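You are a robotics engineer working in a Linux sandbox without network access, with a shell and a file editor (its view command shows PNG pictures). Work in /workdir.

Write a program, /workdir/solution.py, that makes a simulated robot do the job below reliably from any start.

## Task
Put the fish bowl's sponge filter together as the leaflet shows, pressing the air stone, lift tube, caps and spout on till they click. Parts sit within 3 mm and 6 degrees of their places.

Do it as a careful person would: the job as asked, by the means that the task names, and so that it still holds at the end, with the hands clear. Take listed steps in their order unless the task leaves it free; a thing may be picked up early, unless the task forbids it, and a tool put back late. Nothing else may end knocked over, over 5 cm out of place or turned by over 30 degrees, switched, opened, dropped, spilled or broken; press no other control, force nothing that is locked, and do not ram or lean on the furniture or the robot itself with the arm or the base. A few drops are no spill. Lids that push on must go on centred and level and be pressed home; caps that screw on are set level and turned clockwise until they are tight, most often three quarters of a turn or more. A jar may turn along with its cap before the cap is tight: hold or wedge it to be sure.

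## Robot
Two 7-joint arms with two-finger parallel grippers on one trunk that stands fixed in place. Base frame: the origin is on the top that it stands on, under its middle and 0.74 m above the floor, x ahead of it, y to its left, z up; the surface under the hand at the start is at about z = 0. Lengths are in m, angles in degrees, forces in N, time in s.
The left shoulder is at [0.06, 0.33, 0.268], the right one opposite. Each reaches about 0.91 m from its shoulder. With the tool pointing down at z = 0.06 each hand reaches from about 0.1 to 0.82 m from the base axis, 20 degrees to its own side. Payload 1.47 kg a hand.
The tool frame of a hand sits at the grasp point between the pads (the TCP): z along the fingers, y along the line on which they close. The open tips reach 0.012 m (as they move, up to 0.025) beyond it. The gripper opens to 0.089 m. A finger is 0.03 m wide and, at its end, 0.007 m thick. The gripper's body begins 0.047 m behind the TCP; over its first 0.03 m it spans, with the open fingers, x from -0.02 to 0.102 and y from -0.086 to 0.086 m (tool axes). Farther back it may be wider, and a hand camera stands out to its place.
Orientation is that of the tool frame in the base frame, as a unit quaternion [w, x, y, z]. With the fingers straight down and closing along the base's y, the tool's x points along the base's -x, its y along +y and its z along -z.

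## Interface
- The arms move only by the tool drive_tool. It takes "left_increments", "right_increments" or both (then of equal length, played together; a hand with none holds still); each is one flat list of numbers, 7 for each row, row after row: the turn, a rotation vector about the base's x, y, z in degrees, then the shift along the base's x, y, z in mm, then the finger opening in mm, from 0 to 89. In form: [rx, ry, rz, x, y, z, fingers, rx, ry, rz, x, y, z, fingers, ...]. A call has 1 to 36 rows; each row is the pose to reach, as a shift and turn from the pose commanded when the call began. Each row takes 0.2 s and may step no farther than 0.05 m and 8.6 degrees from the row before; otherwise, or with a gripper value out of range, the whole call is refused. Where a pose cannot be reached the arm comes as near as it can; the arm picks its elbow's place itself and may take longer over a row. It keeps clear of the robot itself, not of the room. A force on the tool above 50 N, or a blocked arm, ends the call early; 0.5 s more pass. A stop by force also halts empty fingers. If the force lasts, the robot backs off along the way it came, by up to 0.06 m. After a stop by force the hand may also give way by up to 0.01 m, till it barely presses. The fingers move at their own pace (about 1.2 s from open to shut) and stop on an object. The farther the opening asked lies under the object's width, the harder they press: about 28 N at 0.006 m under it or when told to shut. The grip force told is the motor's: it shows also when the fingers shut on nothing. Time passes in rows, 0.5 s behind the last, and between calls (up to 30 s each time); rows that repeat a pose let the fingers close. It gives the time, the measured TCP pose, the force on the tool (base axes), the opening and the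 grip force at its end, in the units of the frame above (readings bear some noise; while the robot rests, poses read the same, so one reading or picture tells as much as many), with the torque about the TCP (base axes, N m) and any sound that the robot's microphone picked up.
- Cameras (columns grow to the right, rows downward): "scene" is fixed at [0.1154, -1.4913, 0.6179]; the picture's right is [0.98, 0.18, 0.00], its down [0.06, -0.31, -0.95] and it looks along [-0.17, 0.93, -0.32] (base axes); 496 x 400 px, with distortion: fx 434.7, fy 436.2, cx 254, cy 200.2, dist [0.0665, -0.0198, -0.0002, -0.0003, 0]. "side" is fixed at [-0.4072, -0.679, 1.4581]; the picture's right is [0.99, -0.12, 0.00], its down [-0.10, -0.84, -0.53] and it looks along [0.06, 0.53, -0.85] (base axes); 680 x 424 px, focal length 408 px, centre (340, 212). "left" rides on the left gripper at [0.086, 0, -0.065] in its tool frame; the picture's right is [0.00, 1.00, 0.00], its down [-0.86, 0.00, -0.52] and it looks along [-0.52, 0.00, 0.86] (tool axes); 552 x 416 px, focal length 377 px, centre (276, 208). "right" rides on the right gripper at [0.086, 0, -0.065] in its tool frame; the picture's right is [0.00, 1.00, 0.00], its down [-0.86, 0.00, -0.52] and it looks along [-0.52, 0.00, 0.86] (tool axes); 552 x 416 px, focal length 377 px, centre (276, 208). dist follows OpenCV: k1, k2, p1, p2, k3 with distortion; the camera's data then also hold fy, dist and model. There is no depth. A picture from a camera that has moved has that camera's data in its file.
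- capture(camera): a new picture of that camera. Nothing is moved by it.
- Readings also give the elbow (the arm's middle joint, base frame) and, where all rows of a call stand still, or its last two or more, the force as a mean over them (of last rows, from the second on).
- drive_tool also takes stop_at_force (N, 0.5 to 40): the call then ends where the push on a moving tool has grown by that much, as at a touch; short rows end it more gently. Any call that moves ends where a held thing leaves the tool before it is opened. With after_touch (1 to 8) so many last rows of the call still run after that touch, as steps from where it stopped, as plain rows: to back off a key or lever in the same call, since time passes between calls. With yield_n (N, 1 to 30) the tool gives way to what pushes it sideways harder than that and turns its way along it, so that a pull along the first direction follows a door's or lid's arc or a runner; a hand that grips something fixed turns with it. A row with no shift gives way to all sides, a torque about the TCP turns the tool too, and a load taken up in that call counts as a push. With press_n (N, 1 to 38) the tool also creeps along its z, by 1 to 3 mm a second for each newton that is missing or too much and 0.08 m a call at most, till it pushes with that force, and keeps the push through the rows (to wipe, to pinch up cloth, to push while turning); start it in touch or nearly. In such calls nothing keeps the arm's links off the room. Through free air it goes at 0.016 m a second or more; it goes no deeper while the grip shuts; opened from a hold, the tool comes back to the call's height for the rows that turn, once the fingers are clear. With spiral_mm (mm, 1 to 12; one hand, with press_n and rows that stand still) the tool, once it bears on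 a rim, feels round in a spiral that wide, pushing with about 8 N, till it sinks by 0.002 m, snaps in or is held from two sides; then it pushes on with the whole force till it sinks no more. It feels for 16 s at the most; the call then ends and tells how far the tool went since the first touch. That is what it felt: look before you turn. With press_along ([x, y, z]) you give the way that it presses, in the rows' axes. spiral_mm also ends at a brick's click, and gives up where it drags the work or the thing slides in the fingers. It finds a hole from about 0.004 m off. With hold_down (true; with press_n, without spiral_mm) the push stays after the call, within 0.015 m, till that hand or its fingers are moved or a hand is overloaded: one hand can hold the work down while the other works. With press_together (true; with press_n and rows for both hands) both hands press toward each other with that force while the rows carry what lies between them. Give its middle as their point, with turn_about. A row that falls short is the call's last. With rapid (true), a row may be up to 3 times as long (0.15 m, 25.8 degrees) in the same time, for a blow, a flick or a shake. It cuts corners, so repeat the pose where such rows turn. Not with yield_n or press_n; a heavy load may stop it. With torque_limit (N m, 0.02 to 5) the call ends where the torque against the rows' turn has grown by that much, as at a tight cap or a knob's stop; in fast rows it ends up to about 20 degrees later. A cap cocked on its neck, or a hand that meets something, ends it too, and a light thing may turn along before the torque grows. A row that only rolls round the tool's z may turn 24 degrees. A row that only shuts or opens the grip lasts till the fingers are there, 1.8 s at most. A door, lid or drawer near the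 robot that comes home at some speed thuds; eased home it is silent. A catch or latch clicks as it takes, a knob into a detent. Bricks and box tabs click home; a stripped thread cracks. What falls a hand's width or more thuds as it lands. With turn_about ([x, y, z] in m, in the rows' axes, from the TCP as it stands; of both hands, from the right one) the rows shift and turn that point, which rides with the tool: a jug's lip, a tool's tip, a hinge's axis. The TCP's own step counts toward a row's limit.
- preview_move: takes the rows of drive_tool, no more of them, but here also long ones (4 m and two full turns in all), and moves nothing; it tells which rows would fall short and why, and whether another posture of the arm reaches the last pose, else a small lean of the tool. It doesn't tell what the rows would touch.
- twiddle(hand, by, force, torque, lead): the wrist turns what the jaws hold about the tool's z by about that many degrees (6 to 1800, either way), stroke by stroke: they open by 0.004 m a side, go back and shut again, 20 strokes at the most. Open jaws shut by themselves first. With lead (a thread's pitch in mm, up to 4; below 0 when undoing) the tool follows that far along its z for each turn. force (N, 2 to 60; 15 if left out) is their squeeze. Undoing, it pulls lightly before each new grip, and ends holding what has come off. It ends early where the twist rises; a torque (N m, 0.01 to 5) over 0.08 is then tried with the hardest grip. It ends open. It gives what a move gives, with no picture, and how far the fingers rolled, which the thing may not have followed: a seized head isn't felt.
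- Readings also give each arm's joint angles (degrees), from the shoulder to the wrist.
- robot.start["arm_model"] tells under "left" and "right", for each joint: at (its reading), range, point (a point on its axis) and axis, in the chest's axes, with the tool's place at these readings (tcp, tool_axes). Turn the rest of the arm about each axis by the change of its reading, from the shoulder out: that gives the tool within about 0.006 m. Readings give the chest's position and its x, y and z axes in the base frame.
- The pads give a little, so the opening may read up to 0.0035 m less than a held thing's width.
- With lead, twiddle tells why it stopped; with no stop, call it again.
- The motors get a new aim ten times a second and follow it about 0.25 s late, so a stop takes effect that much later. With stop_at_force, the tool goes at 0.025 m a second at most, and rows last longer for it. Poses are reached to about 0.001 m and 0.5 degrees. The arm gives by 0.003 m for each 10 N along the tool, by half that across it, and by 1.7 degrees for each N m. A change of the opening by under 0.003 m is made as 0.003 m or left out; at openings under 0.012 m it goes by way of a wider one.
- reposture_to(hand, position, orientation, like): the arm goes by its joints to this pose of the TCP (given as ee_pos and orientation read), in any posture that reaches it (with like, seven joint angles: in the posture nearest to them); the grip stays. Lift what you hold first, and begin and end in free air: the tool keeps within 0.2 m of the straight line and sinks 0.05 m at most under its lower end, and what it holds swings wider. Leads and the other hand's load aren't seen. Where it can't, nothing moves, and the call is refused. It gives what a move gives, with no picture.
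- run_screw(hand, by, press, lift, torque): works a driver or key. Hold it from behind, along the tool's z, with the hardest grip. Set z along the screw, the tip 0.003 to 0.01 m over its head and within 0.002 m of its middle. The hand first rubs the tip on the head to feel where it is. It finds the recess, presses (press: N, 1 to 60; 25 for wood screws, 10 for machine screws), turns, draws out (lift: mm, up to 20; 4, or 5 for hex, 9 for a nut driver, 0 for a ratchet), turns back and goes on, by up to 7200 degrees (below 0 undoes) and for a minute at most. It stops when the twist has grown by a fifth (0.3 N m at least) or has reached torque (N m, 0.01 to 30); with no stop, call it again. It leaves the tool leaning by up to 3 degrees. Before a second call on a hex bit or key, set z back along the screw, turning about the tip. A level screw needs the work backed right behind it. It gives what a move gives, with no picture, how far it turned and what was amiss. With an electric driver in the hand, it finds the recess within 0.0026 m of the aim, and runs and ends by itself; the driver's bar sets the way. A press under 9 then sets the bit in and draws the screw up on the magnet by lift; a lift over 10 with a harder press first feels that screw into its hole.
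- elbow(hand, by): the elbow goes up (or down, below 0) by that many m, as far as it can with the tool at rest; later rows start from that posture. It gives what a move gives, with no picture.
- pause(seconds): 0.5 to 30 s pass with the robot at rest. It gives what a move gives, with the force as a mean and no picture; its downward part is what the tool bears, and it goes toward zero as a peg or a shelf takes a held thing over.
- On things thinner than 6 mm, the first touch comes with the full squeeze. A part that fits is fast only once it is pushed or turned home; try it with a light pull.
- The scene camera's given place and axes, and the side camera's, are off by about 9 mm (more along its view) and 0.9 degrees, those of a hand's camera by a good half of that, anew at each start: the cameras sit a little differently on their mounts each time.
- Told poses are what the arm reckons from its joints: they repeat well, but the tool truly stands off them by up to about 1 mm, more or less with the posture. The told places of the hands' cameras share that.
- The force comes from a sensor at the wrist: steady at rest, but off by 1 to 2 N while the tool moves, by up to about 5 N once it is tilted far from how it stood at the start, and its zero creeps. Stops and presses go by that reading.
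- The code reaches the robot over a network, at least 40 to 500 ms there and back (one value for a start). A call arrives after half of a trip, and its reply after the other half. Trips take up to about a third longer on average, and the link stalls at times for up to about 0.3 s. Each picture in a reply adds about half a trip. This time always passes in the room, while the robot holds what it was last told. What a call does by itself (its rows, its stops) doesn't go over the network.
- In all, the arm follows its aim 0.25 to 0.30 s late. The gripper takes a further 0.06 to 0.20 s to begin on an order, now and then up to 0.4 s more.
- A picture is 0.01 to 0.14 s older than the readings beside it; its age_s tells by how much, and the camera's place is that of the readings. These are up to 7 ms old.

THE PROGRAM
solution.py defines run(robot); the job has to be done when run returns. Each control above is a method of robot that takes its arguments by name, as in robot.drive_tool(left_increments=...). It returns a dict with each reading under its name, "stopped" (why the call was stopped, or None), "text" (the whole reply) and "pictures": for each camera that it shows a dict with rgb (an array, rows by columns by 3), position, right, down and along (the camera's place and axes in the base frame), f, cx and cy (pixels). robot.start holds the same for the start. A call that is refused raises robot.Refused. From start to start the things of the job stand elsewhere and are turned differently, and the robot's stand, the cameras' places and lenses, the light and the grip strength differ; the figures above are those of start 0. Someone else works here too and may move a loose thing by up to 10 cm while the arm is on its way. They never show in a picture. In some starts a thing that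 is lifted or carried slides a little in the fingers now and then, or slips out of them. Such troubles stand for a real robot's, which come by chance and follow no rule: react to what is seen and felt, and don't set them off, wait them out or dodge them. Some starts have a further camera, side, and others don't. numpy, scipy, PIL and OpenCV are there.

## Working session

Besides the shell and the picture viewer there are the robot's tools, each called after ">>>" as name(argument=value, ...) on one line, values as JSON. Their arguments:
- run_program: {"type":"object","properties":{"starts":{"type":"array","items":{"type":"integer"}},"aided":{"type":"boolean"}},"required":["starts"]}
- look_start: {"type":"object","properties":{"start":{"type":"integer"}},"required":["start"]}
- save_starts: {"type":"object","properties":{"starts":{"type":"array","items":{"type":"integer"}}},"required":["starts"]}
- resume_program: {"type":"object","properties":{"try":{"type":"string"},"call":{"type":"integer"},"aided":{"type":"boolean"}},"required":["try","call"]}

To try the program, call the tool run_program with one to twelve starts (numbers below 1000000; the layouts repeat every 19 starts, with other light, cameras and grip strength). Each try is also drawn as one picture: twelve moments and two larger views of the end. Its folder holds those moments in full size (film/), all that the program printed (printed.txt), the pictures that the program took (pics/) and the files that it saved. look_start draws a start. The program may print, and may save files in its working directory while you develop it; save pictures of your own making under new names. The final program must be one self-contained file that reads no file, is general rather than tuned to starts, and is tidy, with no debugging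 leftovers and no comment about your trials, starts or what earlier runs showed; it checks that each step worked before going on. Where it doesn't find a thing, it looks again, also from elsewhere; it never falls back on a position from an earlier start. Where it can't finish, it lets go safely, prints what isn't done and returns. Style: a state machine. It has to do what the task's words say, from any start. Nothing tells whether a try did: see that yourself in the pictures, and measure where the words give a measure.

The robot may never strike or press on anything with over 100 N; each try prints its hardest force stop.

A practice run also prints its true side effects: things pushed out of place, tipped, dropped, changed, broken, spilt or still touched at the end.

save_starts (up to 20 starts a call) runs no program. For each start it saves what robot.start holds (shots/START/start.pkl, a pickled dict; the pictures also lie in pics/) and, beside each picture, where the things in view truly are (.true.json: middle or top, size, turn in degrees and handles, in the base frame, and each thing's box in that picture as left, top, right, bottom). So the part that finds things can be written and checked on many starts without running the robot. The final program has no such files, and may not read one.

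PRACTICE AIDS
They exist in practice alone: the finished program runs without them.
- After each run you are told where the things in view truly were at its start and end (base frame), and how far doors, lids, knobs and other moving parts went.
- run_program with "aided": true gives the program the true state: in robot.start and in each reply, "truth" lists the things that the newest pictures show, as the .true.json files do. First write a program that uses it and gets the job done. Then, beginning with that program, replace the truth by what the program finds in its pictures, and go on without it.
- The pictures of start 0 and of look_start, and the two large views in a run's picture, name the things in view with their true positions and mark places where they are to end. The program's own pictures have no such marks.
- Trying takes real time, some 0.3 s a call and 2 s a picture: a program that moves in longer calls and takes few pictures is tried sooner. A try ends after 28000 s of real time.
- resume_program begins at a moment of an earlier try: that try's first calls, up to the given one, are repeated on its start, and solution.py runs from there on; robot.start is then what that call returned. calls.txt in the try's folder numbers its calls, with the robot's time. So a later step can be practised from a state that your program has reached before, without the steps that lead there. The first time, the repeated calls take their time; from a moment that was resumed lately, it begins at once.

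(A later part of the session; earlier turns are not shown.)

>>> run_program(starts=[1,2,3,5,8,9,10,12,13,14,16,17], aided=true)

```text
start 1: the program ran to its end; ended at 196 s after 118 calls; force stops 0; side effects: none; picture: runs/017_start1/film.png
truly, at the start (base frame, m): strainer tube middle [0.415, 0.08, 0.055], turned -90.0 degrees; coarse filter sponge middle [0.342, 0.195, 0.025], turned 54.0 degrees; fine filter sponge middle [0.447, -0.189, 0.025], turned -9.0 degrees; strainer tube middle [0.355, 0.08, 0.055], turned -90.0 degrees; coarse filter sponge middle [0.264, 0.207, 0.025], turned -128.0 degrees; fine filter sponge middle [0.239, -0.265, 0.021], turned 76.0 degrees; lift tube middle [0.415, -0.13, 0.058], turned -90.0 degrees; filter spout middle [0.278, 0.1, 0.023], turned 58.0 degrees; strainer cap middle [0.267, -0.049, 0.016], turned -71.0 degrees; strainer cap middle [0.311, 0.047, 0.016], turned 78.0 degrees; candle cup middle [0.44, 0.295, 0.026], turned -90.0 degrees; candle cup middle [0.36, 0.295, 0.026], turned -90.0 degrees; candle cup middle [0.28, 0.295, 0.026], turned -90.0 degrees; filter foot middle [0.386, -0.025, 0.028], turned -90.0 degrees; drip dish middle [0.45, 0.37, 0.016], turned -90.0 degrees; drip dish middle [0.365, 0.37, 0.016], turned -90.0 degrees
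truly, at the end (base frame, m): strainer tube middle [0.415, 0.08, 0.055], turned -90.0 degrees; coarse filter sponge middle [0.342, 0.195, 0.025], turned 54.0 degrees; fine filter sponge middle [0.447, -0.189, 0.025], turned -9.0 degrees; strainer tube middle [0.355, 0.08, 0.055], turned -90.0 degrees; coarse filter sponge middle [0.264, 0.207, 0.025], turned -128.0 degrees; fine filter sponge middle [0.239, -0.265, 0.021], turned 76.0 degrees; air stone middle [0.234, 0.035, 0.005], turned 62.0 degrees; lift tube middle [0.415, -0.13, 0.058], turned -90.0 degrees; filter spout middle [0.278, 0.1, 0.023], turned 58.0 degrees; strainer cap middle [0.267, -0.049, 0.016], turned -71.0 degrees; strainer cap middle [0.311, 0.047, 0.016], turned 78.0 degrees; filter foot middle [0.386, -0.025, 0.028], turned -90.0 degrees; beige work board middle [0.36, -0.025, 0.014], turned -90.0 degrees; filter leaflet middle [0.598, 0.008, 0.133], turned -89.0 degrees; candle cup middle [0.36, 0.295, 0.026], turned -90.0 degrees; candle cup middle [0.44, 0.295, 0.026], turned -90.0 degrees
time 195.7

start 2: the program ran to its end; ended at 189 s after 126 calls; force stops 0; side effects: none; picture: runs/017_start2/film.png
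truly, at the start (base frame, m): strainer tube middle [0.315, 0.18, 0.055], turned -90.0 degrees; coarse filter sponge middle [0.17, 0.263, 0.025], turned 6.0 degrees; fine filter sponge middle [0.268, -0.197, 0.021], turned -113.0 degrees; strainer tube middle [0.255, 0.18, 0.055], turned -90.0 degrees; coarse filter sponge middle [0.13, 0.157, 0.02], turned 81.0 degrees; fine filter sponge middle [0.261, -0.043, 0.025], turned -23.0 degrees; air stone middle [0.189, -0.143, 0.014], turned 56.0 degrees; lift tube middle [0.315, -0.03, 0.058], turned -90.0 degrees; filter spout middle [0.188, 0.069, 0.023], turned 68.0 degrees; strainer cap middle [0.131, -0.027, 0.007], turned 120.0 degrees; strainer cap middle [0.362, 0.246, 0.016], turned -106.0 degrees; filter leaflet middle [0.495, 0.071, 0.133], turned -90.0 degrees; candle cup middle [0.34, 0.395, 0.026], turned -90.0 degrees; second window handle middle [0.679, 0.356, 0.537], turned to 0.0 degrees (shut 0.0, open 90.0); filter foot middle [0.286, 0.075, 0.028], turned -90.0 degrees; candle cup middle [0.26, 0.395, 0.026], turned -90.0 degrees
truly, at the end (base frame, m): strainer tube middle [0.315, 0.18, 0.055], turned -90.0 degrees; coarse filter sponge middle [0.17, 0.263, 0.025], turned 6.0 degrees; fine filter sponge middle [0.268, -0.197, 0.021], turned -113.0 degrees; strainer tube middle [0.255, 0.18, 0.055], turned -90.0 degrees; coarse filter sponge middle [0.13, 0.157, 0.02], turned 81.0 degrees; fine filter sponge middle [0.261, -0.043, 0.025], turned -23.0 degrees; air stone middle [0.189, -0.143, 0.014], turned 56.0 degrees; lift tube middle [0.315, -0.03, 0.058], turned -90.0 degrees; filter spout middle [0.188, 0.069, 0.023], turned 68.0 degrees; strainer cap middle [0.131, -0.027, 0.007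], turned 120.0 degrees; strainer cap middle [0.362, 0.246, 0.016], turned -106.0 degrees; candle cup middle [0.26, 0.395, 0.026], turned -90.0 degrees; candle cup middle [0.18, 0.395, 0.026], turned -90.0 degrees; candle cup middle [0.34, 0.395, 0.026], turned -90.0 degrees; filter foot middle [0.286, 0.075, 0.028], turned -90.0 degrees; beige work board middle [0.26, 0.075, 0.014], turned -90.0 degrees
truly, parts that move: second window handle turns from 0 (shut) to 90 (open) degrees: 0 at the start, 0 to 0 on the way, 0 at the end
coarse filter sponge 6 the right arm finds no way there
time 188.7

start 3: the program ran to its end; ended at 176 s after 118 calls; force stops 0; side effects: none; picture: runs/017_start3/film.png
truly, at the start (base frame, m): strainer tube middle [0.315, 0.08, 0.055], turned -90.0 degrees; coarse filter sponge middle [0.356, 0.241, 0.025], turned -101.0 degrees; fine filter sponge middle [0.309, -0.307, 0.02], turned 136.0 degrees; strainer tube middle [0.255, 0.08, 0.055], turned -90.0 degrees; coarse filter sponge middle [0.197, 0.184, 0.025], turned -101.0 degrees; fine filter sponge middle [0.13, -0.056, 0.02], turned -142.0 degrees; air stone middle [0.264, -0.234, 0.014], turned 9.0 degrees; lift tube middle [0.315, -0.13, 0.058], turned -90.0 degrees; filter spout middle [0.24, -0.131, 0.023], turned -111.0 degrees; strainer cap middle [0.13, 0.018, 0.007], turned -55.0 degrees; strainer cap middle [0.18, -0.163, 0.016], turned -167.0 degrees; filter leaflet middle [0.5, -0.072, 0.133], turned -88.0 degrees; filter foot middle [0.286, -0.025, 0.028], turned -90.0 degrees; beige work board middle [0.26, -0.025, 0.014], turned -90.0 degrees; second window handle middle [0.679, 0.257, 0.537], turned to 0.0 degrees (shut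 0.0, open 90.0); candle cup middle [0.34, 0.295, 0.026], turned -90.0 degrees
truly, at the end (base frame, m): strainer tube middle [0.315, 0.08, 0.055], turned -90.0 degrees; coarse filter sponge middle [0.356, 0.241, 0.025], turned -101.0 degrees; fine filter sponge middle [0.309, -0.307, 0.02], turned 136.0 degrees; strainer tube middle [0.255, 0.08, 0.055], turned -90.0 degrees; coarse filter sponge middle [0.197, 0.184, 0.025], turned -101.0 degrees; fine filter sponge middle [0.13, -0.056, 0.02], turned -142.0 degrees; air stone middle [0.264, -0.234, 0.014], turned 9.0 degrees; lift tube middle [0.315, -0.13, 0.058], turned -90.0 degrees; filter spout middle [0.24, -0.131, 0.023], turned -111.0 degrees; strainer cap middle [0.13, 0.018, 0.007], turned -55.0 degrees; strainer cap middle [0.18, -0.163, 0.016], turned -167.0 degrees; beige work board middle [0.26, -0.025, 0.014], turned -90.0 degrees; filter foot middle [0.286, -0.025, 0.028], turned -90.0 degrees; filter leaflet middle [0.5, -0.072, 0.133], turned -88.0 degrees; candle cup middle [0.18, 0.295, 0.026], turned -90.0 degrees; candle cup middle [0.26, 0.295, 0.026], turned -90.0 degrees
truly, parts that move: second window handle turns from 0 (shut) to 90 (open) degrees: 0 at the start, 0 to 0 on the way, 0 at the end
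time 176.2

start 5: the program ran to its end; ended at 168 s after 117 calls; force stops 0; side effects: none; picture: runs/017_start5/film.png
truly, at the start (base frame, m): strainer tube middle [0.365, 0.13, 0.055], turned -90.0 degrees; coarse filter sponge middle [0.369, 0.198, 0.025], turned 91.0 degrees; fine filter sponge middle [0.418, -0.254, 0.02], turned 49.0 degrees; strainer tube middle [0.305, 0.13, 0.055], turned -90.0 degrees; coarse filter sponge middle [0.246, 0.283, 0.025], turned -9.0 degrees; fine filter sponge middle [0.182, -0.092, 0.02], turned -132.0 degrees; air stone middle [0.301, -0.209, 0.014], turned -139.0 degrees; lift tube middle [0.365, -0.08, 0.058], turned -90.0 degrees; filter spout middle [0.242, -0.01, 0.023], turned 127.0 degrees; strainer cap middle [0.218, 0.142, 0.016], turned -179.0 degrees; strainer cap middle [0.4, 0.297, 0.012], turned 63.0 degrees; candle cup middle [0.39, 0.345, 0.026], turned -90.0 degrees; drip dish middle [0.4, 0.42, 0.016], turned -90.0 degrees; candle cup middle [0.31, 0.345, 0.026], turned -90.0 degrees; drip dish middle [0.315, 0.42, 0.016], turned -90.0 degrees; filter leaflet middle [0.552, 0.01, 0.133], turned -91.0 degrees
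truly, at the end (base frame, m): strainer tube middle [0.365, 0.13, 0.055], turned -90.0 degrees; coarse filter sponge middle [0.369, 0.198, 0.025], turned 91.0 degrees; fine filter sponge middle [0.418, -0.254, 0.02], turned 49.0 degrees; strainer tube middle [0.305, 0.13, 0.055], turned -90.0 degrees; coarse filter sponge middle [0.246, 0.283, 0.025], turned -9.0 degrees; fine filter sponge middle [0.182, -0.092, 0.02], turned -132.0 degrees; air stone middle [0.301, -0.209, 0.014], turned -139.0 degrees; lift tube middle [0.365, -0.08, 0.058], turned -90.0 degrees; filter spout middle [0.242, -0.01, 0.023], turned 127.0 degrees; strainer cap middle [0.218, 0.142, 0.016], turned -179.0 degrees; strainer cap middle [0.4, 0.297, 0.012], turned 63.0 degrees; candle cup middle [0.39, 0.345, 0.026], turned -90.0 degrees; candle cup middle [0.31, 0.345, 0.026], turned -90.0 degrees; drip dish middle [0.4, 0.42, 0.016], turned -90.0 degrees; drip dish middle [0.315, 0.42, 0.016], turned -90.0 degrees; candle cup middle [0.23, 0.345, 0.026], turned -90.0 degrees
time 167.5

start 8: the program ran to its end; ended at 182 s after 126 calls; force stops 0; side effects: none; picture: runs/017_start8/film.png
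truly, at the start (base frame, m): strainer tube middle [0.415, 0.13, 0.055], turned -90.0 degrees; coarse filter sponge middle [0.305, -0.033, 0.025], turned -8.0 degrees; fine filter sponge middle [0.453, -0.133, 0.025], turned 51.0 degrees; strainer tube middle [0.355, 0.13, 0.055], turned -90.0 degrees; coarse filter sponge middle [0.379, 0.195, 0.025], turned -36.0 degrees; fine filter sponge middle [0.253, -0.196, 0.025], turned 129.0 degrees; lift tube middle [0.415, -0.08, 0.058], turned -90.0 degrees; filter spout middle [0.366, -0.26, 0.011], turned 45.0 degrees; strainer cap middle [0.262, 0.069, 0.016], turned 19.0 degrees; strainer cap middle [0.243, 0.149, 0.013], turned -113.0 degrees; filter leaflet middle [0.603, 0.022, 0.133], turned -88.0 degrees; filter foot middle [0.386, 0.025, 0.028], turned -90.0 degrees; beige work board middle [0.36, 0.025, 0.014], turned -90.0 degrees; candle cup middle [0.36, 0.345, 0.026], turned -90.0 degrees; candle cup middle [0.28, 0.345, 0.026], turned -90.0 degrees; candle cup middle [0.44, 0.345, 0.026], turned -90.0 degrees
truly, at the end (base frame, m): strainer tube middle [0.415, 0.13, 0.055], turned -90.0 degrees; coarse filter sponge middle [0.305, -0.033, 0.025], turned -8.0 degrees; fine filter sponge middle [0.453, -0.133, 0.025], turned 51.0 degrees; strainer tube middle [0.355, 0.13, 0.055], turned -90.0 degrees; coarse filter sponge middle [0.379, 0.195, 0.025], turned -36.0 degrees; fine filter sponge middle [0.253, -0.196, 0.025], turned 129.0 degrees; air stone middle [0.231, 0.018, 0.005], turned -50.0 degrees; lift tube middle [0.415, -0.08, 0.058], turned -90.0 degrees; strainer cap middle [0.262, 0.069, 0.016], turned 19.0 degrees; strainer cap middle [0.243, 0.149, 0.013], turned -113.0 degrees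; filter foot middle [0.386, 0.025, 0.028], turned -90.0 degrees; beige work board middle [0.36, 0.025, 0.014], turned -90.0 degrees; filter leaflet middle [0.603, 0.022, 0.133], turned -88.0 degrees; candle cup middle [0.36, 0.345, 0.026], turned -90.0 degrees; candle cup middle [0.44, 0.345, 0.026], turned -90.0 degrees; candle cup middle [0.28, 0.345, 0.026], turned -90.0 degrees
time 181.7

start 9: the program ran to its end; ended at 164 s after 116 calls; force stops 0; side effects: none; picture: runs/017_start9/film.png
truly, at the start (base frame, m): strainer tube middle [0.365, 0.18, 0.055], turned -90.0 degrees; coarse filter sponge middle [0.257, 0.301, 0.025], turned 149.0 degrees; fine filter sponge middle [0.409, -0.254, 0.016], turned 178.0 degrees; strainer tube middle [0.305, 0.18, 0.055], turned -90.0 degrees; coarse filter sponge middle [0.219, 0.091, 0.025], turned -124.0 degrees; fine filter sponge middle [0.297, -0.201, 0.021], turned 157.0 degrees; air stone middle [0.241, 0.241, 0.014], turned 126.0 degrees; lift tube middle [0.365, -0.03, 0.058], turned -90.0 degrees; filter spout middle [0.18, -0.02, 0.014], turned -17.0 degrees; strainer cap middle [0.246, 0.03, 0.016], turned -7.0 degrees; strainer cap middle [0.182, -0.1, 0.007], turned 18.0 degrees; candle cup middle [0.39, 0.395, 0.026], turned -90.0 degrees; filter leaflet middle [0.544, 0.063, 0.133], turned -93.0 degrees; candle cup middle [0.31, 0.395, 0.026], turned -90.0 degrees; drip dish middle [0.4, 0.47, 0.016], turned -90.0 degrees; candle cup middle [0.23, 0.395, 0.026], turned -90.0 degrees
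truly, at the end (base frame, m): strainer tube middle [0.365, 0.18, 0.055], turned -90.0 degrees; coarse filter sponge middle [0.257, 0.301, 0.025], turned 149.0 degrees; fine filter sponge middle [0.409, -0.254, 0.016], turned 178.0 degrees; strainer tube middle [0.305, 0.18, 0.055], turned -90.0 degrees; coarse filter sponge middle [0.219, 0.091, 0.025], turned -124.0 degrees; fine filter sponge middle [0.297, -0.201, 0.021], turned 157.0 degrees; air stone middle [0.241, 0.241, 0.014], turned 126.0 degrees; lift tube middle [0.365, -0.03, 0.058], turned -90.0 degrees; filter spout middle [0.18, -0.02, 0.014], turned -17.0 degrees; strainer cap middle [0.246, 0.03, 0.016], turned -7.0 degrees; strainer cap middle [0.182, -0.1, 0.007], turned 18.0 degrees; candle cup middle [0.23, 0.395, 0.026], turned -90.0 degrees; candle cup middle [0.31, 0.395, 0.026], turned -90.0 degrees; drip dish middle [0.23, 0.47, 0.016], turned -90.0 degrees; candle cup middle [0.39, 0.395, 0.026], turned -90.0 degrees; drip dish middle [0.315, 0.47, 0.016], turned -90.0 degrees
time 163.8

start 10: the program ran to its end; ended at 205 s after 118 calls; force stops 0; side effects: none; picture: runs/017_start10/film.png
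truly, at the start (base frame, m): strainer tube middle [0.365, 0.13, 0.055], turned -90.0 degrees; coarse filter sponge middle [0.188, -0.007, 0.021], turned 26.0 degrees; fine filter sponge middle [0.347, -0.249, 0.021], turned -127.0 degrees; strainer tube middle [0.305, 0.13, 0.055], turned -90.0 degrees; coarse filter sponge middle [0.213, 0.225, 0.025], turned -123.0 degrees; fine filter sponge middle [0.189, -0.195, 0.022], turned -45.0 degrees; air stone middle [0.403, 0.245, 0.014], turned 2.0 degrees; lift tube middle [0.365, -0.08, 0.058], turned -90.0 degrees; filter spout middle [0.303, -0.141, 0.023], turned -13.0 degrees; strainer cap middle [0.336, 0.276, 0.016], turned -4.0 degrees; strainer cap middle [0.228, -0.086, 0.016], turned 162.0 degrees; filter leaflet middle [0.547, 0.018, 0.133], turned -87.0 degrees; filter foot middle [0.336, 0.025, 0.028], turned -90.0 degrees; beige work board middle [0.31, 0.025, 0.014], turned -90.0 degrees; candle cup middle [0.39, 0.345, 0.026], turned -90.0 degrees; candle cup middle [0.31, 0.345, 0.026], turned -90.0 degrees
truly, at the end (base frame, m): strainer tube middle [0.365, 0.13, 0.055], turned -90.0 degrees; coarse filter sponge middle [0.188, -0.007, 0.021], turned 26.0 degrees; fine filter sponge middle [0.347, -0.249, 0.021], turned -127.0 degrees; strainer tube middle [0.305, 0.13, 0.055], turned -90.0 degrees; coarse filter sponge middle [0.213, 0.225, 0.025], turned -123.0 degrees; fine filter sponge middle [0.189, -0.195, 0.022], turned -45.0 degrees; air stone middle [0.403, 0.245, 0.014], turned 2.0 degrees; lift tube middle [0.365, -0.08, 0.058], turned -90.0 degrees; filter spout middle [0.303, -0.141, 0.023], turned -13.0 degrees; strainer cap middle [0.336, 0.276, 0.016], turned -4.0 degrees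; strainer cap middle [0.228, -0.086, 0.016], turned 162.0 degrees; candle cup middle [0.31, 0.345, 0.026], turned -90.0 degrees; candle cup middle [0.39, 0.345, 0.026], turned -90.0 degrees; candle cup middle [0.23, 0.345, 0.026], turned -90.0 degrees; drip dish middle [0.315, 0.42, 0.016], turned -90.0 degrees; drip dish middle [0.4, 0.42, 0.016], turned -90.0 degrees
time 204.7

start 12: the program ran to its end; ended at 201 s after 116 calls; force stops 0; side effects: none; picture: runs/017_start12/film.png
truly, at the start (base frame, m): strainer tube middle [0.415, 0.08, 0.055], turned -90.0 degrees; coarse filter sponge middle [0.278, 0.129, 0.025], turned -93.0 degrees; fine filter sponge middle [0.511, -0.288, 0.016], turned 47.0 degrees; strainer tube middle [0.355, 0.08, 0.055], turned -90.0 degrees; coarse filter sponge middle [0.308, 0.197, 0.025], turned -109.0 degrees; fine filter sponge middle [0.293, -0.217, 0.025], turned -151.0 degrees; air stone middle [0.256, -0.002, 0.014], turned 21.0 degrees; lift tube middle [0.415, -0.13, 0.058], turned -90.0 degrees; filter spout middle [0.229, -0.106, 0.014], turned -40.0 degrees; strainer cap middle [0.423, 0.241, 0.013], turned 104.0 degrees; strainer cap middle [0.243, 0.2, 0.012], turned -120.0 degrees; filter leaflet middle [0.59, -0.011, 0.133], turned -88.0 degrees; filter foot middle [0.386, -0.025, 0.028], turned -90.0 degrees; beige work board middle [0.36, -0.025, 0.014], turned -90.0 degrees; candle cup middle [0.36, 0.295, 0.026], turned -90.0 degrees; candle cup middle [0.44, 0.295, 0.026], turned -90.0 degrees
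truly, at the end (base frame, m): strainer tube middle [0.415, 0.08, 0.055], turned -90.0 degrees; coarse filter sponge middle [0.278, 0.129, 0.025], turned -93.0 degrees; fine filter sponge middle [0.511, -0.288, 0.016], turned 47.0 degrees; strainer tube middle [0.355, 0.08, 0.055], turned -90.0 degrees; coarse filter sponge middle [0.308, 0.197, 0.025], turned -109.0 degrees; fine filter sponge middle [0.293, -0.217, 0.025], turned -151.0 degrees; air stone middle [0.256, -0.002, 0.014], turned 21.0 degrees; lift tube middle [0.415, -0.13, 0.058], turned -90.0 degrees; filter spout middle [0.229, -0.106, 0.014], turned -40.0 degrees; strainer cap middle [0.423, 0.241, 0.013], turned 104.0 degrees; strainer cap middle [0.243, 0.2, 0.012], turned -120.0 degrees; candle cup middle [0.44, 0.295, 0.026], turned -90.0 degrees; candle cup middle [0.36, 0.295, 0.026], turned -90.0 degrees; drip dish middle [0.45, 0.37, 0.016], turned -90.0 degrees; drip dish middle [0.365, 0.37, 0.016], turned -90.0 degrees; candle cup middle [0.28, 0.295, 0.026], turned -90.0 degrees
time 200.1

start 13: the program ran to its end; ended at 211 s after 122 calls; force stops 0; side effects: none; picture: runs/017_start13/film.png
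truly, at the start (base frame, m): strainer tube middle [0.365, 0.23, 0.055], turned -90.0 degrees; coarse filter sponge middle [0.343, 0.366, 0.025], turned 167.0 degrees; fine filter sponge middle [0.372, -0.191, 0.016], turned 17.0 degrees; strainer tube middle [0.305, 0.23, 0.055], turned -90.0 degrees; coarse filter sponge middle [0.27, 0.304, 0.025], turned -22.0 degrees; fine filter sponge middle [0.279, -0.143, 0.022], turned 105.0 degrees; air stone middle [0.187, -0.12, 0.005], turned 178.0 degrees; lift tube middle [0.365, 0.02, 0.058], turned -90.0 degrees; filter spout middle [0.226, 0.04, 0.023], turned 10.0 degrees; strainer cap middle [0.243, 0.11, 0.016], turned 163.0 degrees; strainer cap middle [0.215, 0.212, 0.016], turned -46.0 degrees; filter leaflet middle [0.536, 0.106, 0.133], turned -89.0 degrees; candle cup middle [0.31, 0.445, 0.026], turned -90.0 degrees; candle cup middle [0.39, 0.445, 0.026], turned -90.0 degrees; candle cup middle [0.23, 0.445, 0.026], turned -90.0 degrees; filter foot middle [0.336, 0.125, 0.028], turned -90.0 degrees
truly, at the end (base frame, m): strainer tube middle [0.365, 0.23, 0.055], turned -90.0 degrees; coarse filter sponge middle [0.343, 0.366, 0.025], turned 167.0 degrees; fine filter sponge middle [0.372, -0.191, 0.016], turned 17.0 degrees; strainer tube middle [0.305, 0.23, 0.055], turned -90.0 degrees; coarse filter sponge middle [0.27, 0.304, 0.025], turned -22.0 degrees; fine filter sponge middle [0.279, -0.143, 0.022], turned 105.0 degrees; lift tube middle [0.365, 0.02, 0.058], turned -90.0 degrees; filter spout middle [0.226, 0.04, 0.023], turned 10.0 degrees; strainer cap middle [0.243, 0.11, 0.016], turned 163.0 degrees; strainer cap middle [0.215, 0.212, 0.016], turned -46.0 degrees; candle cup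 middle [0.31, 0.445, 0.026], turned -90.0 degrees; candle cup middle [0.39, 0.445, 0.026], turned -90.0 degrees; candle cup middle [0.23, 0.445, 0.026], turned -90.0 degrees; drip dish middle [0.315, 0.52, 0.016], turned -90.0 degrees; drip dish middle [0.4, 0.52, 0.016], turned -90.0 degrees; drip dish middle [0.23, 0.52, 0.016], turned -90.0 degrees
time 210.2

start 14: the program ran to its end; ended at 237 s after 129 calls; force stops 0; side effects: none; picture: runs/017_start14/film.png
truly, at the start (base frame, m): strainer tube middle [0.415, 0.03, 0.055], turned -90.0 degrees; coarse filter sponge middle [0.44, 0.166, 0.025], turned -153.0 degrees; fine filter sponge middle [0.444, -0.293, 0.025], turned 149.0 degrees; strainer tube middle [0.355, 0.03, 0.055], turned -90.0 degrees; coarse filter sponge middle [0.332, 0.179, 0.025], turned -119.0 degrees; fine filter sponge middle [0.273, -0.276, 0.025], turned -144.0 degrees; air stone middle [0.313, -0.194, 0.014], turned -152.0 degrees; lift tube middle [0.415, -0.18, 0.058], turned -90.0 degrees; filter spout middle [0.224, -0.073, 0.011], turned -102.0 degrees; strainer cap middle [0.269, 0.05, 0.016], turned 37.0 degrees; strainer cap middle [0.455, 0.069, 0.016], turned 103.0 degrees; candle cup middle [0.44, 0.245, 0.026], turned -90.0 degrees; candle cup middle [0.36, 0.245, 0.026], turned -90.0 degrees; filter foot middle [0.386, -0.075, 0.028], turned -90.0 degrees; beige work board middle [0.36, -0.075, 0.014], turned -90.0 degrees; candle cup middle [0.28, 0.245, 0.026], turned -90.0 degrees
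truly, at the end (base frame, m): strainer tube middle [0.415, 0.03, 0.055], turned -90.0 degrees; coarse filter sponge middle [0.44, 0.166, 0.025], turned -153.0 degrees; fine filter sponge middle [0.444, -0.293, 0.025], turned 149.0 degrees; strainer tube middle [0.355, 0.03, 0.055], turned -90.0 degrees; coarse filter sponge middle [0.332, 0.179, 0.025], turned -119.0 degrees; fine filter sponge middle [0.273, -0.276, 0.025], turned -144.0 degrees; air stone middle [0.313, -0.194, 0.014], turned -152.0 degrees; lift tube middle [0.415, -0.18, 0.058], turned -90.0 degrees; filter spout middle [0.224, -0.073, 0.011], turned -102.0 degrees; strainer cap middle [0.269, 0.05, 0.016], turned 37.0 degrees; strainer cap middle [0.455, 0.069, 0.016], turned 103.0 degrees; filter foot middle [0.386, -0.075, 0.028], turned -90.0 degrees; beige work board middle [0.36, -0.075, 0.014], turned -90.0 degrees; filter leaflet middle [0.599, -0.14, 0.133], turned -90.0 degrees; candle cup middle [0.36, 0.245, 0.026], turned -90.0 degrees; candle cup middle [0.44, 0.245, 0.026], turned -90.0 degrees
time 236.3

start 16: the program ran to its end; ended at 167 s after 119 calls; force stops 0; side effects: none; picture: runs/017_start16/film.png
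truly, at the start (base frame, m): strainer tube middle [0.315, 0.18, 0.055], turned -90.0 degrees; coarse filter sponge middle [0.165, 0.069, 0.025], turned 95.0 degrees; fine filter sponge middle [0.336, -0.156, 0.025], turned -147.0 degrees; strainer tube middle [0.255, 0.18, 0.055], turned -90.0 degrees; coarse filter sponge middle [0.197, 0.253, 0.025], turned 148.0 degrees; fine filter sponge middle [0.187, -0.144, 0.025], turned -169.0 degrees; air stone middle [0.311, 0.228, 0.014], turned -7.0 degrees; lift tube middle [0.315, -0.03, 0.058], turned -90.0 degrees; filter spout middle [0.221, -0.079, 0.023], turned 66.0 degrees; strainer cap middle [0.131, 0.134, 0.007], turned 55.0 degrees; strainer cap middle [0.285, 0.341, 0.013], turned 75.0 degrees; filter leaflet middle [0.49, 0.015, 0.133], turned -91.0 degrees; candle cup middle [0.34, 0.395, 0.026], turned -90.0 degrees; candle cup middle [0.26, 0.395, 0.026], turned -90.0 degrees; filter foot middle [0.286, 0.075, 0.028], turned -90.0 degrees; drip dish middle [0.35, 0.47, 0.016], turned -90.0 degrees
truly, at the end (base frame, m): strainer tube middle [0.315, 0.18, 0.055], turned -90.0 degrees; coarse filter sponge middle [0.165, 0.069, 0.025], turned 95.0 degrees; fine filter sponge middle [0.336, -0.156, 0.025], turned -147.0 degrees; strainer tube middle [0.255, 0.18, 0.055], turned -90.0 degrees; coarse filter sponge middle [0.197, 0.253, 0.025], turned 148.0 degrees; fine filter sponge middle [0.187, -0.144, 0.025], turned -169.0 degrees; air stone middle [0.311, 0.228, 0.014], turned -7.0 degrees; lift tube middle [0.315, -0.03, 0.058], turned -90.0 degrees; filter spout middle [0.221, -0.079, 0.023], turned 66.0 degrees; strainer cap middle [0.131, 0.134, 0.007], turned 55.0 degrees; strainer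 cap middle [0.285, 0.341, 0.013], turned 75.0 degrees; candle cup middle [0.26, 0.395, 0.026], turned -90.0 degrees; candle cup middle [0.34, 0.395, 0.026], turned -90.0 degrees; candle cup middle [0.18, 0.395, 0.026], turned -90.0 degrees; drip dish middle [0.265, 0.47, 0.016], turned -90.0 degrees; drip dish middle [0.35, 0.47, 0.016], turned -90.0 degrees
time 166.6

start 17: the program ran to its end; ended at 183 s after 118 calls; force stops 0; side effects: none; picture: runs/017_start17/film.png
truly, at the start (base frame, m): strainer tube middle [0.415, 0.23, 0.055], turned -90.0 degrees; coarse filter sponge middle [0.229, 0.282, 0.02], turned -28.0 degrees; fine filter sponge middle [0.416, -0.117, 0.025], turned 28.0 degrees; strainer tube middle [0.355, 0.23, 0.055], turned -90.0 degrees; coarse filter sponge middle [0.292, 0.159, 0.025], turned 32.0 degrees; fine filter sponge middle [0.275, 0.081, 0.025], turned 134.0 degrees; air stone middle [0.337, -0.027, 0.014], turned -119.0 degrees; lift tube middle [0.415, 0.02, 0.058], turned -90.0 degrees; filter spout middle [0.269, 0.002, 0.023], turned 28.0 degrees; strainer cap middle [0.31, 0.26, 0.016], turned -80.0 degrees; strainer cap middle [0.446, 0.289, 0.016], turned -178.0 degrees; filter leaflet middle [0.597, 0.137, 0.133], turned -93.0 degrees; filter foot middle [0.386, 0.125, 0.028], turned -90.0 degrees; beige work board middle [0.36, 0.125, 0.014], turned -90.0 degrees; candle cup middle [0.36, 0.445, 0.026], turned -90.0 degrees; candle cup middle [0.28, 0.445, 0.026], turned -90.0 degrees
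truly, at the end (base frame, m): strainer tube middle [0.415, 0.23, 0.055], turned -90.0 degrees; coarse filter sponge middle [0.229, 0.282, 0.02], turned -28.0 degrees; fine filter sponge middle [0.416, -0.117, 0.025], turned 28.0 degrees; strainer tube middle [0.355, 0.23, 0.055], turned -90.0 degrees; coarse filter sponge middle [0.292, 0.159, 0.025], turned 32.0 degrees; fine filter sponge middle [0.275, 0.081, 0.025], turned 134.0 degrees; air stone middle [0.337, -0.027, 0.014], turned -119.0 degrees; lift tube middle [0.415, 0.02, 0.058], turned -90.0 degrees; filter spout middle [0.269, 0.002, 0.023], turned 28.0 degrees; strainer cap middle [0.31, 0.26, 0.016], turned -80.0 degrees; strainer cap middle [0.446, 0.289, 0.016], turned -178.0 degrees; candle cup middle [0.44, 0.445, 0.026], turned -90.0 degrees; candle cup middle [0.36, 0.445, 0.026], turned -90.0 degrees; filter foot middle [0.386, 0.125, 0.028], turned -90.0 degrees; beige work board middle [0.36, 0.125, 0.014], turned -90.0 degrees; filter leaflet middle [0.597, 0.137, 0.133], turned -93.0 degrees
time 182.4
```

```bash
cd /workdir; grep -h PREV runs/017_start*/moves.txt | cut -c1-110 | sort | uniq -c; mkdir -p data; for d in runs/012_start0 runs/015_start* runs/017_start*; do n=${d##*start}; cp $d/log.pkl data/$n.pkl; done; cat > dev/colors.py <<'E'
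import pickle,glob,numpy as np,cv2,sys
sys.path.insert(0,'/workdir')
from PIL import Image
rows={}; ims=[]
for s in sorted(int(f[5:-4]) for f in glob.glob('data/*.pkl')):
    L=pickle.load(open(f'data/{s}.pkl','rb')); T=L[0]['all']; ims.append(cv2.resize(L[1]['pic']['rgb'],None,fx=.6,fy=.6,interpolation=cv2.INTER_AREA)); cv2.putText(ims[-1],str(s),(5,20),0,.7,(255,255,0),2)
    ft=[t for t in T if t['name']=='filter foot'][0]['centre']; bx,by=ft[0]-.026,ft[1]
    pts=[('board',[bx+dx,by+dy,.009]) for dx,dy in((-.05,-.06),(.08,-.05),(.09,.06),(.09,-.15))]+[('table',[bx-.1,by-.33,0]),('table',[bx+.12,by,0]),('mat',[bx+.04,by+.355,.009]),('paper',[bx+.156,by,.02]),('foot',[ft[0]-.025,by+.017,.033])]
    for t in T:
        c=np.array(t['centre'])
        if 'sponge' in t['name'] and not t['tilt']: pts.append((t['name'][:6],c+[.015,0,.015]))
        elif any(k in t['name'] for k in('strainer cap','stone','spout','lift')): pts.append((t['name'],c+[0,0,.004]))
        elif 'strainer tube' in t['name']: pts.append((t['name'],c+[0,0,.045]))
    ref=None; vals=[]
    for e in L:
        if e['hand']!='right': continue
        p=e['pic']; R=np.array([p['right'],p['down'],p['along']]).T; im=np.log(cv2.blur(p['rgb'].astype(np.float32),(3,3))+4); v=[]
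        for n,X in pts:
            if e['tag']!='survey' and not(n=='board' or e['tag'].startswith(n[:6])): continue
            Y=(np.array(X)-p['position'])@R; u,w=(Y[:2]/Y[2]*p['f']+[p['cx'],p['cy']]).astype(int)
            if 0<u<550 and 0<w<300 and Y[2]>0: c=im[w,u]; v.append((n+('' if e['tag']=='survey' else '*'),np.array([c[0]-c[1],c[2]-c[1],c[1]])))
        vals+=v
    ref=np.median([c for n,c in vals if n=='board'],0); rows.setdefault('REF',[]).append(ref)
    for n,c in vals: rows.setdefault(n,[]).append(c-ref)
for n,v in sorted(rows.items()):
    v=np.array(v); print('%-15s%4d'%(n,len(v)),*['%s[%.2f %.2f %.2f]'%(k,*np.percentile(v[:,i],[0,50,100] if n=='REF' else [8,50,92])) for i,k in enumerate('rbg')])
while len(ims)%5: ims.append(ims[0]*0)
Image.fromarray(np.vstack([np.hstack(ims[i:i+5]) for i in range(0,len(ims),5)])).save('pics/a.png')
E
python3 dev/colors.py
```

```text
      1 PREVIEW right [0.12 0.16 0.12] (row 10: the arm would meet the other arm; short by 0.004 m and 0.0 degrees; no
      1 PREVIEW right [0.12 0.16 0.12] (row 11: the arm would meet the other arm; short by 0.04 m and 0.0 degrees; no 
      2 PREVIEW right [0.12 0.16 0.12] (row 21: the arm would meet the other arm; short by 0.016 m and 6.0 degrees; no
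      1 PREVIEW right [0.12 0.16 0.12] (row 28: the arm would meet the other arm; short by 0.007 m and 0.0 degrees; no
      1 PREVIEW right [0.12 0.16 0.12] (row 30: the arm would meet the other arm; short by 0.008 m and 0.0 degrees; no
      1 PREVIEW right [0.12 0.16 0.12] (row 9: the arm would meet the other arm; short by 0.004 m and 0.0 degrees; no 
REF              17 r[0.00 0.08 0.18] b[-0.33 -0.17 -0.11] g[4.75 5.08 5.30]
air stone        32 r[-0.43 -0.32 0.02] b[0.03 0.35 0.42] g[-0.64 -0.12 0.14]
air stone*       64 r[-0.47 -0.42 0.07] b[-0.02 0.40 0.45] g[-0.57 -0.12 0.15]
board           163 r[-0.07 0.00 0.01] b[-0.02 0.00 0.04] g[-0.25 0.00 0.15]
board*          590 r[-0.10 -0.00 0.02] b[-0.03 0.00 0.06] g[-0.28 0.01 0.18]
coarse           45 r[-0.14 -0.10 -0.06] b[0.16 0.22 0.25] g[-1.83 -0.83 -0.59]
coarse*          46 r[-0.14 -0.10 -0.05] b[0.11 0.22 0.27] g[-1.67 -0.84 -0.35]
filter spout     28 r[-0.85 -0.74 -0.56] b[-0.28 -0.23 -0.19] g[-0.41 -0.17 0.03]
filter spout*    42 r[-0.89 -0.81 -0.56] b[-0.27 -0.22 -0.10] g[-0.37 -0.10 0.07]
fine f           36 r[-0.68 -0.64 -0.09] b[0.17 0.68 0.73] g[-0.71 -0.41 -0.11]
fine f*          45 r[-0.69 -0.64 -0.01] b[0.03 0.68 0.75] g[-0.65 -0.43 -0.10]
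foot             42 r[-0.18 -0.16 -0.14] b[0.21 0.23 0.25] g[-0.63 -0.50 -0.36]
foot*            68 r[-0.18 -0.15 -0.09] b[0.18 0.22 0.25] g[-0.64 -0.47 -0.23]
lift tube        37 r[-0.56 -0.41 -0.03] b[-0.25 -0.16 -0.03] g[-0.61 -0.43 -0.10]
lift tube*       34 r[-0.69 -0.60 -0.45] b[-0.27 -0.17 -0.06] g[-0.65 -0.45 -0.10]
mat              22 r[-0.40 -0.37 -0.34] b[0.14 0.17 0.21] g[-0.86 -0.72 -0.63]
paper            46 r[-0.09 -0.06 -0.02] b[0.09 0.13 0.18] g[-0.12 0.13 0.32]
strainer cap     53 r[-0.17 -0.15 -0.10] b[0.19 0.21 0.26] g[-0.76 -0.53 -0.32]
strainer cap*   140 r[-0.19 -0.15 -0.10] b[0.18 0.22 0.27] g[-0.70 -0.51 -0.26]
strainer tube    72 r[-0.86 -0.67 -0.01] b[-0.24 -0.19 0.02] g[-0.23 0.04 0.23]
strainer tube*  116 r[-0.88 -0.70 0.01] b[-0.25 -0.18 0.00] g[-0.51 -0.01 0.30]
table            62 r[0.02 0.08 0.10] b[-0.08 -0.04 -0.01] g[-0.65 -0.47 -0.27]
```

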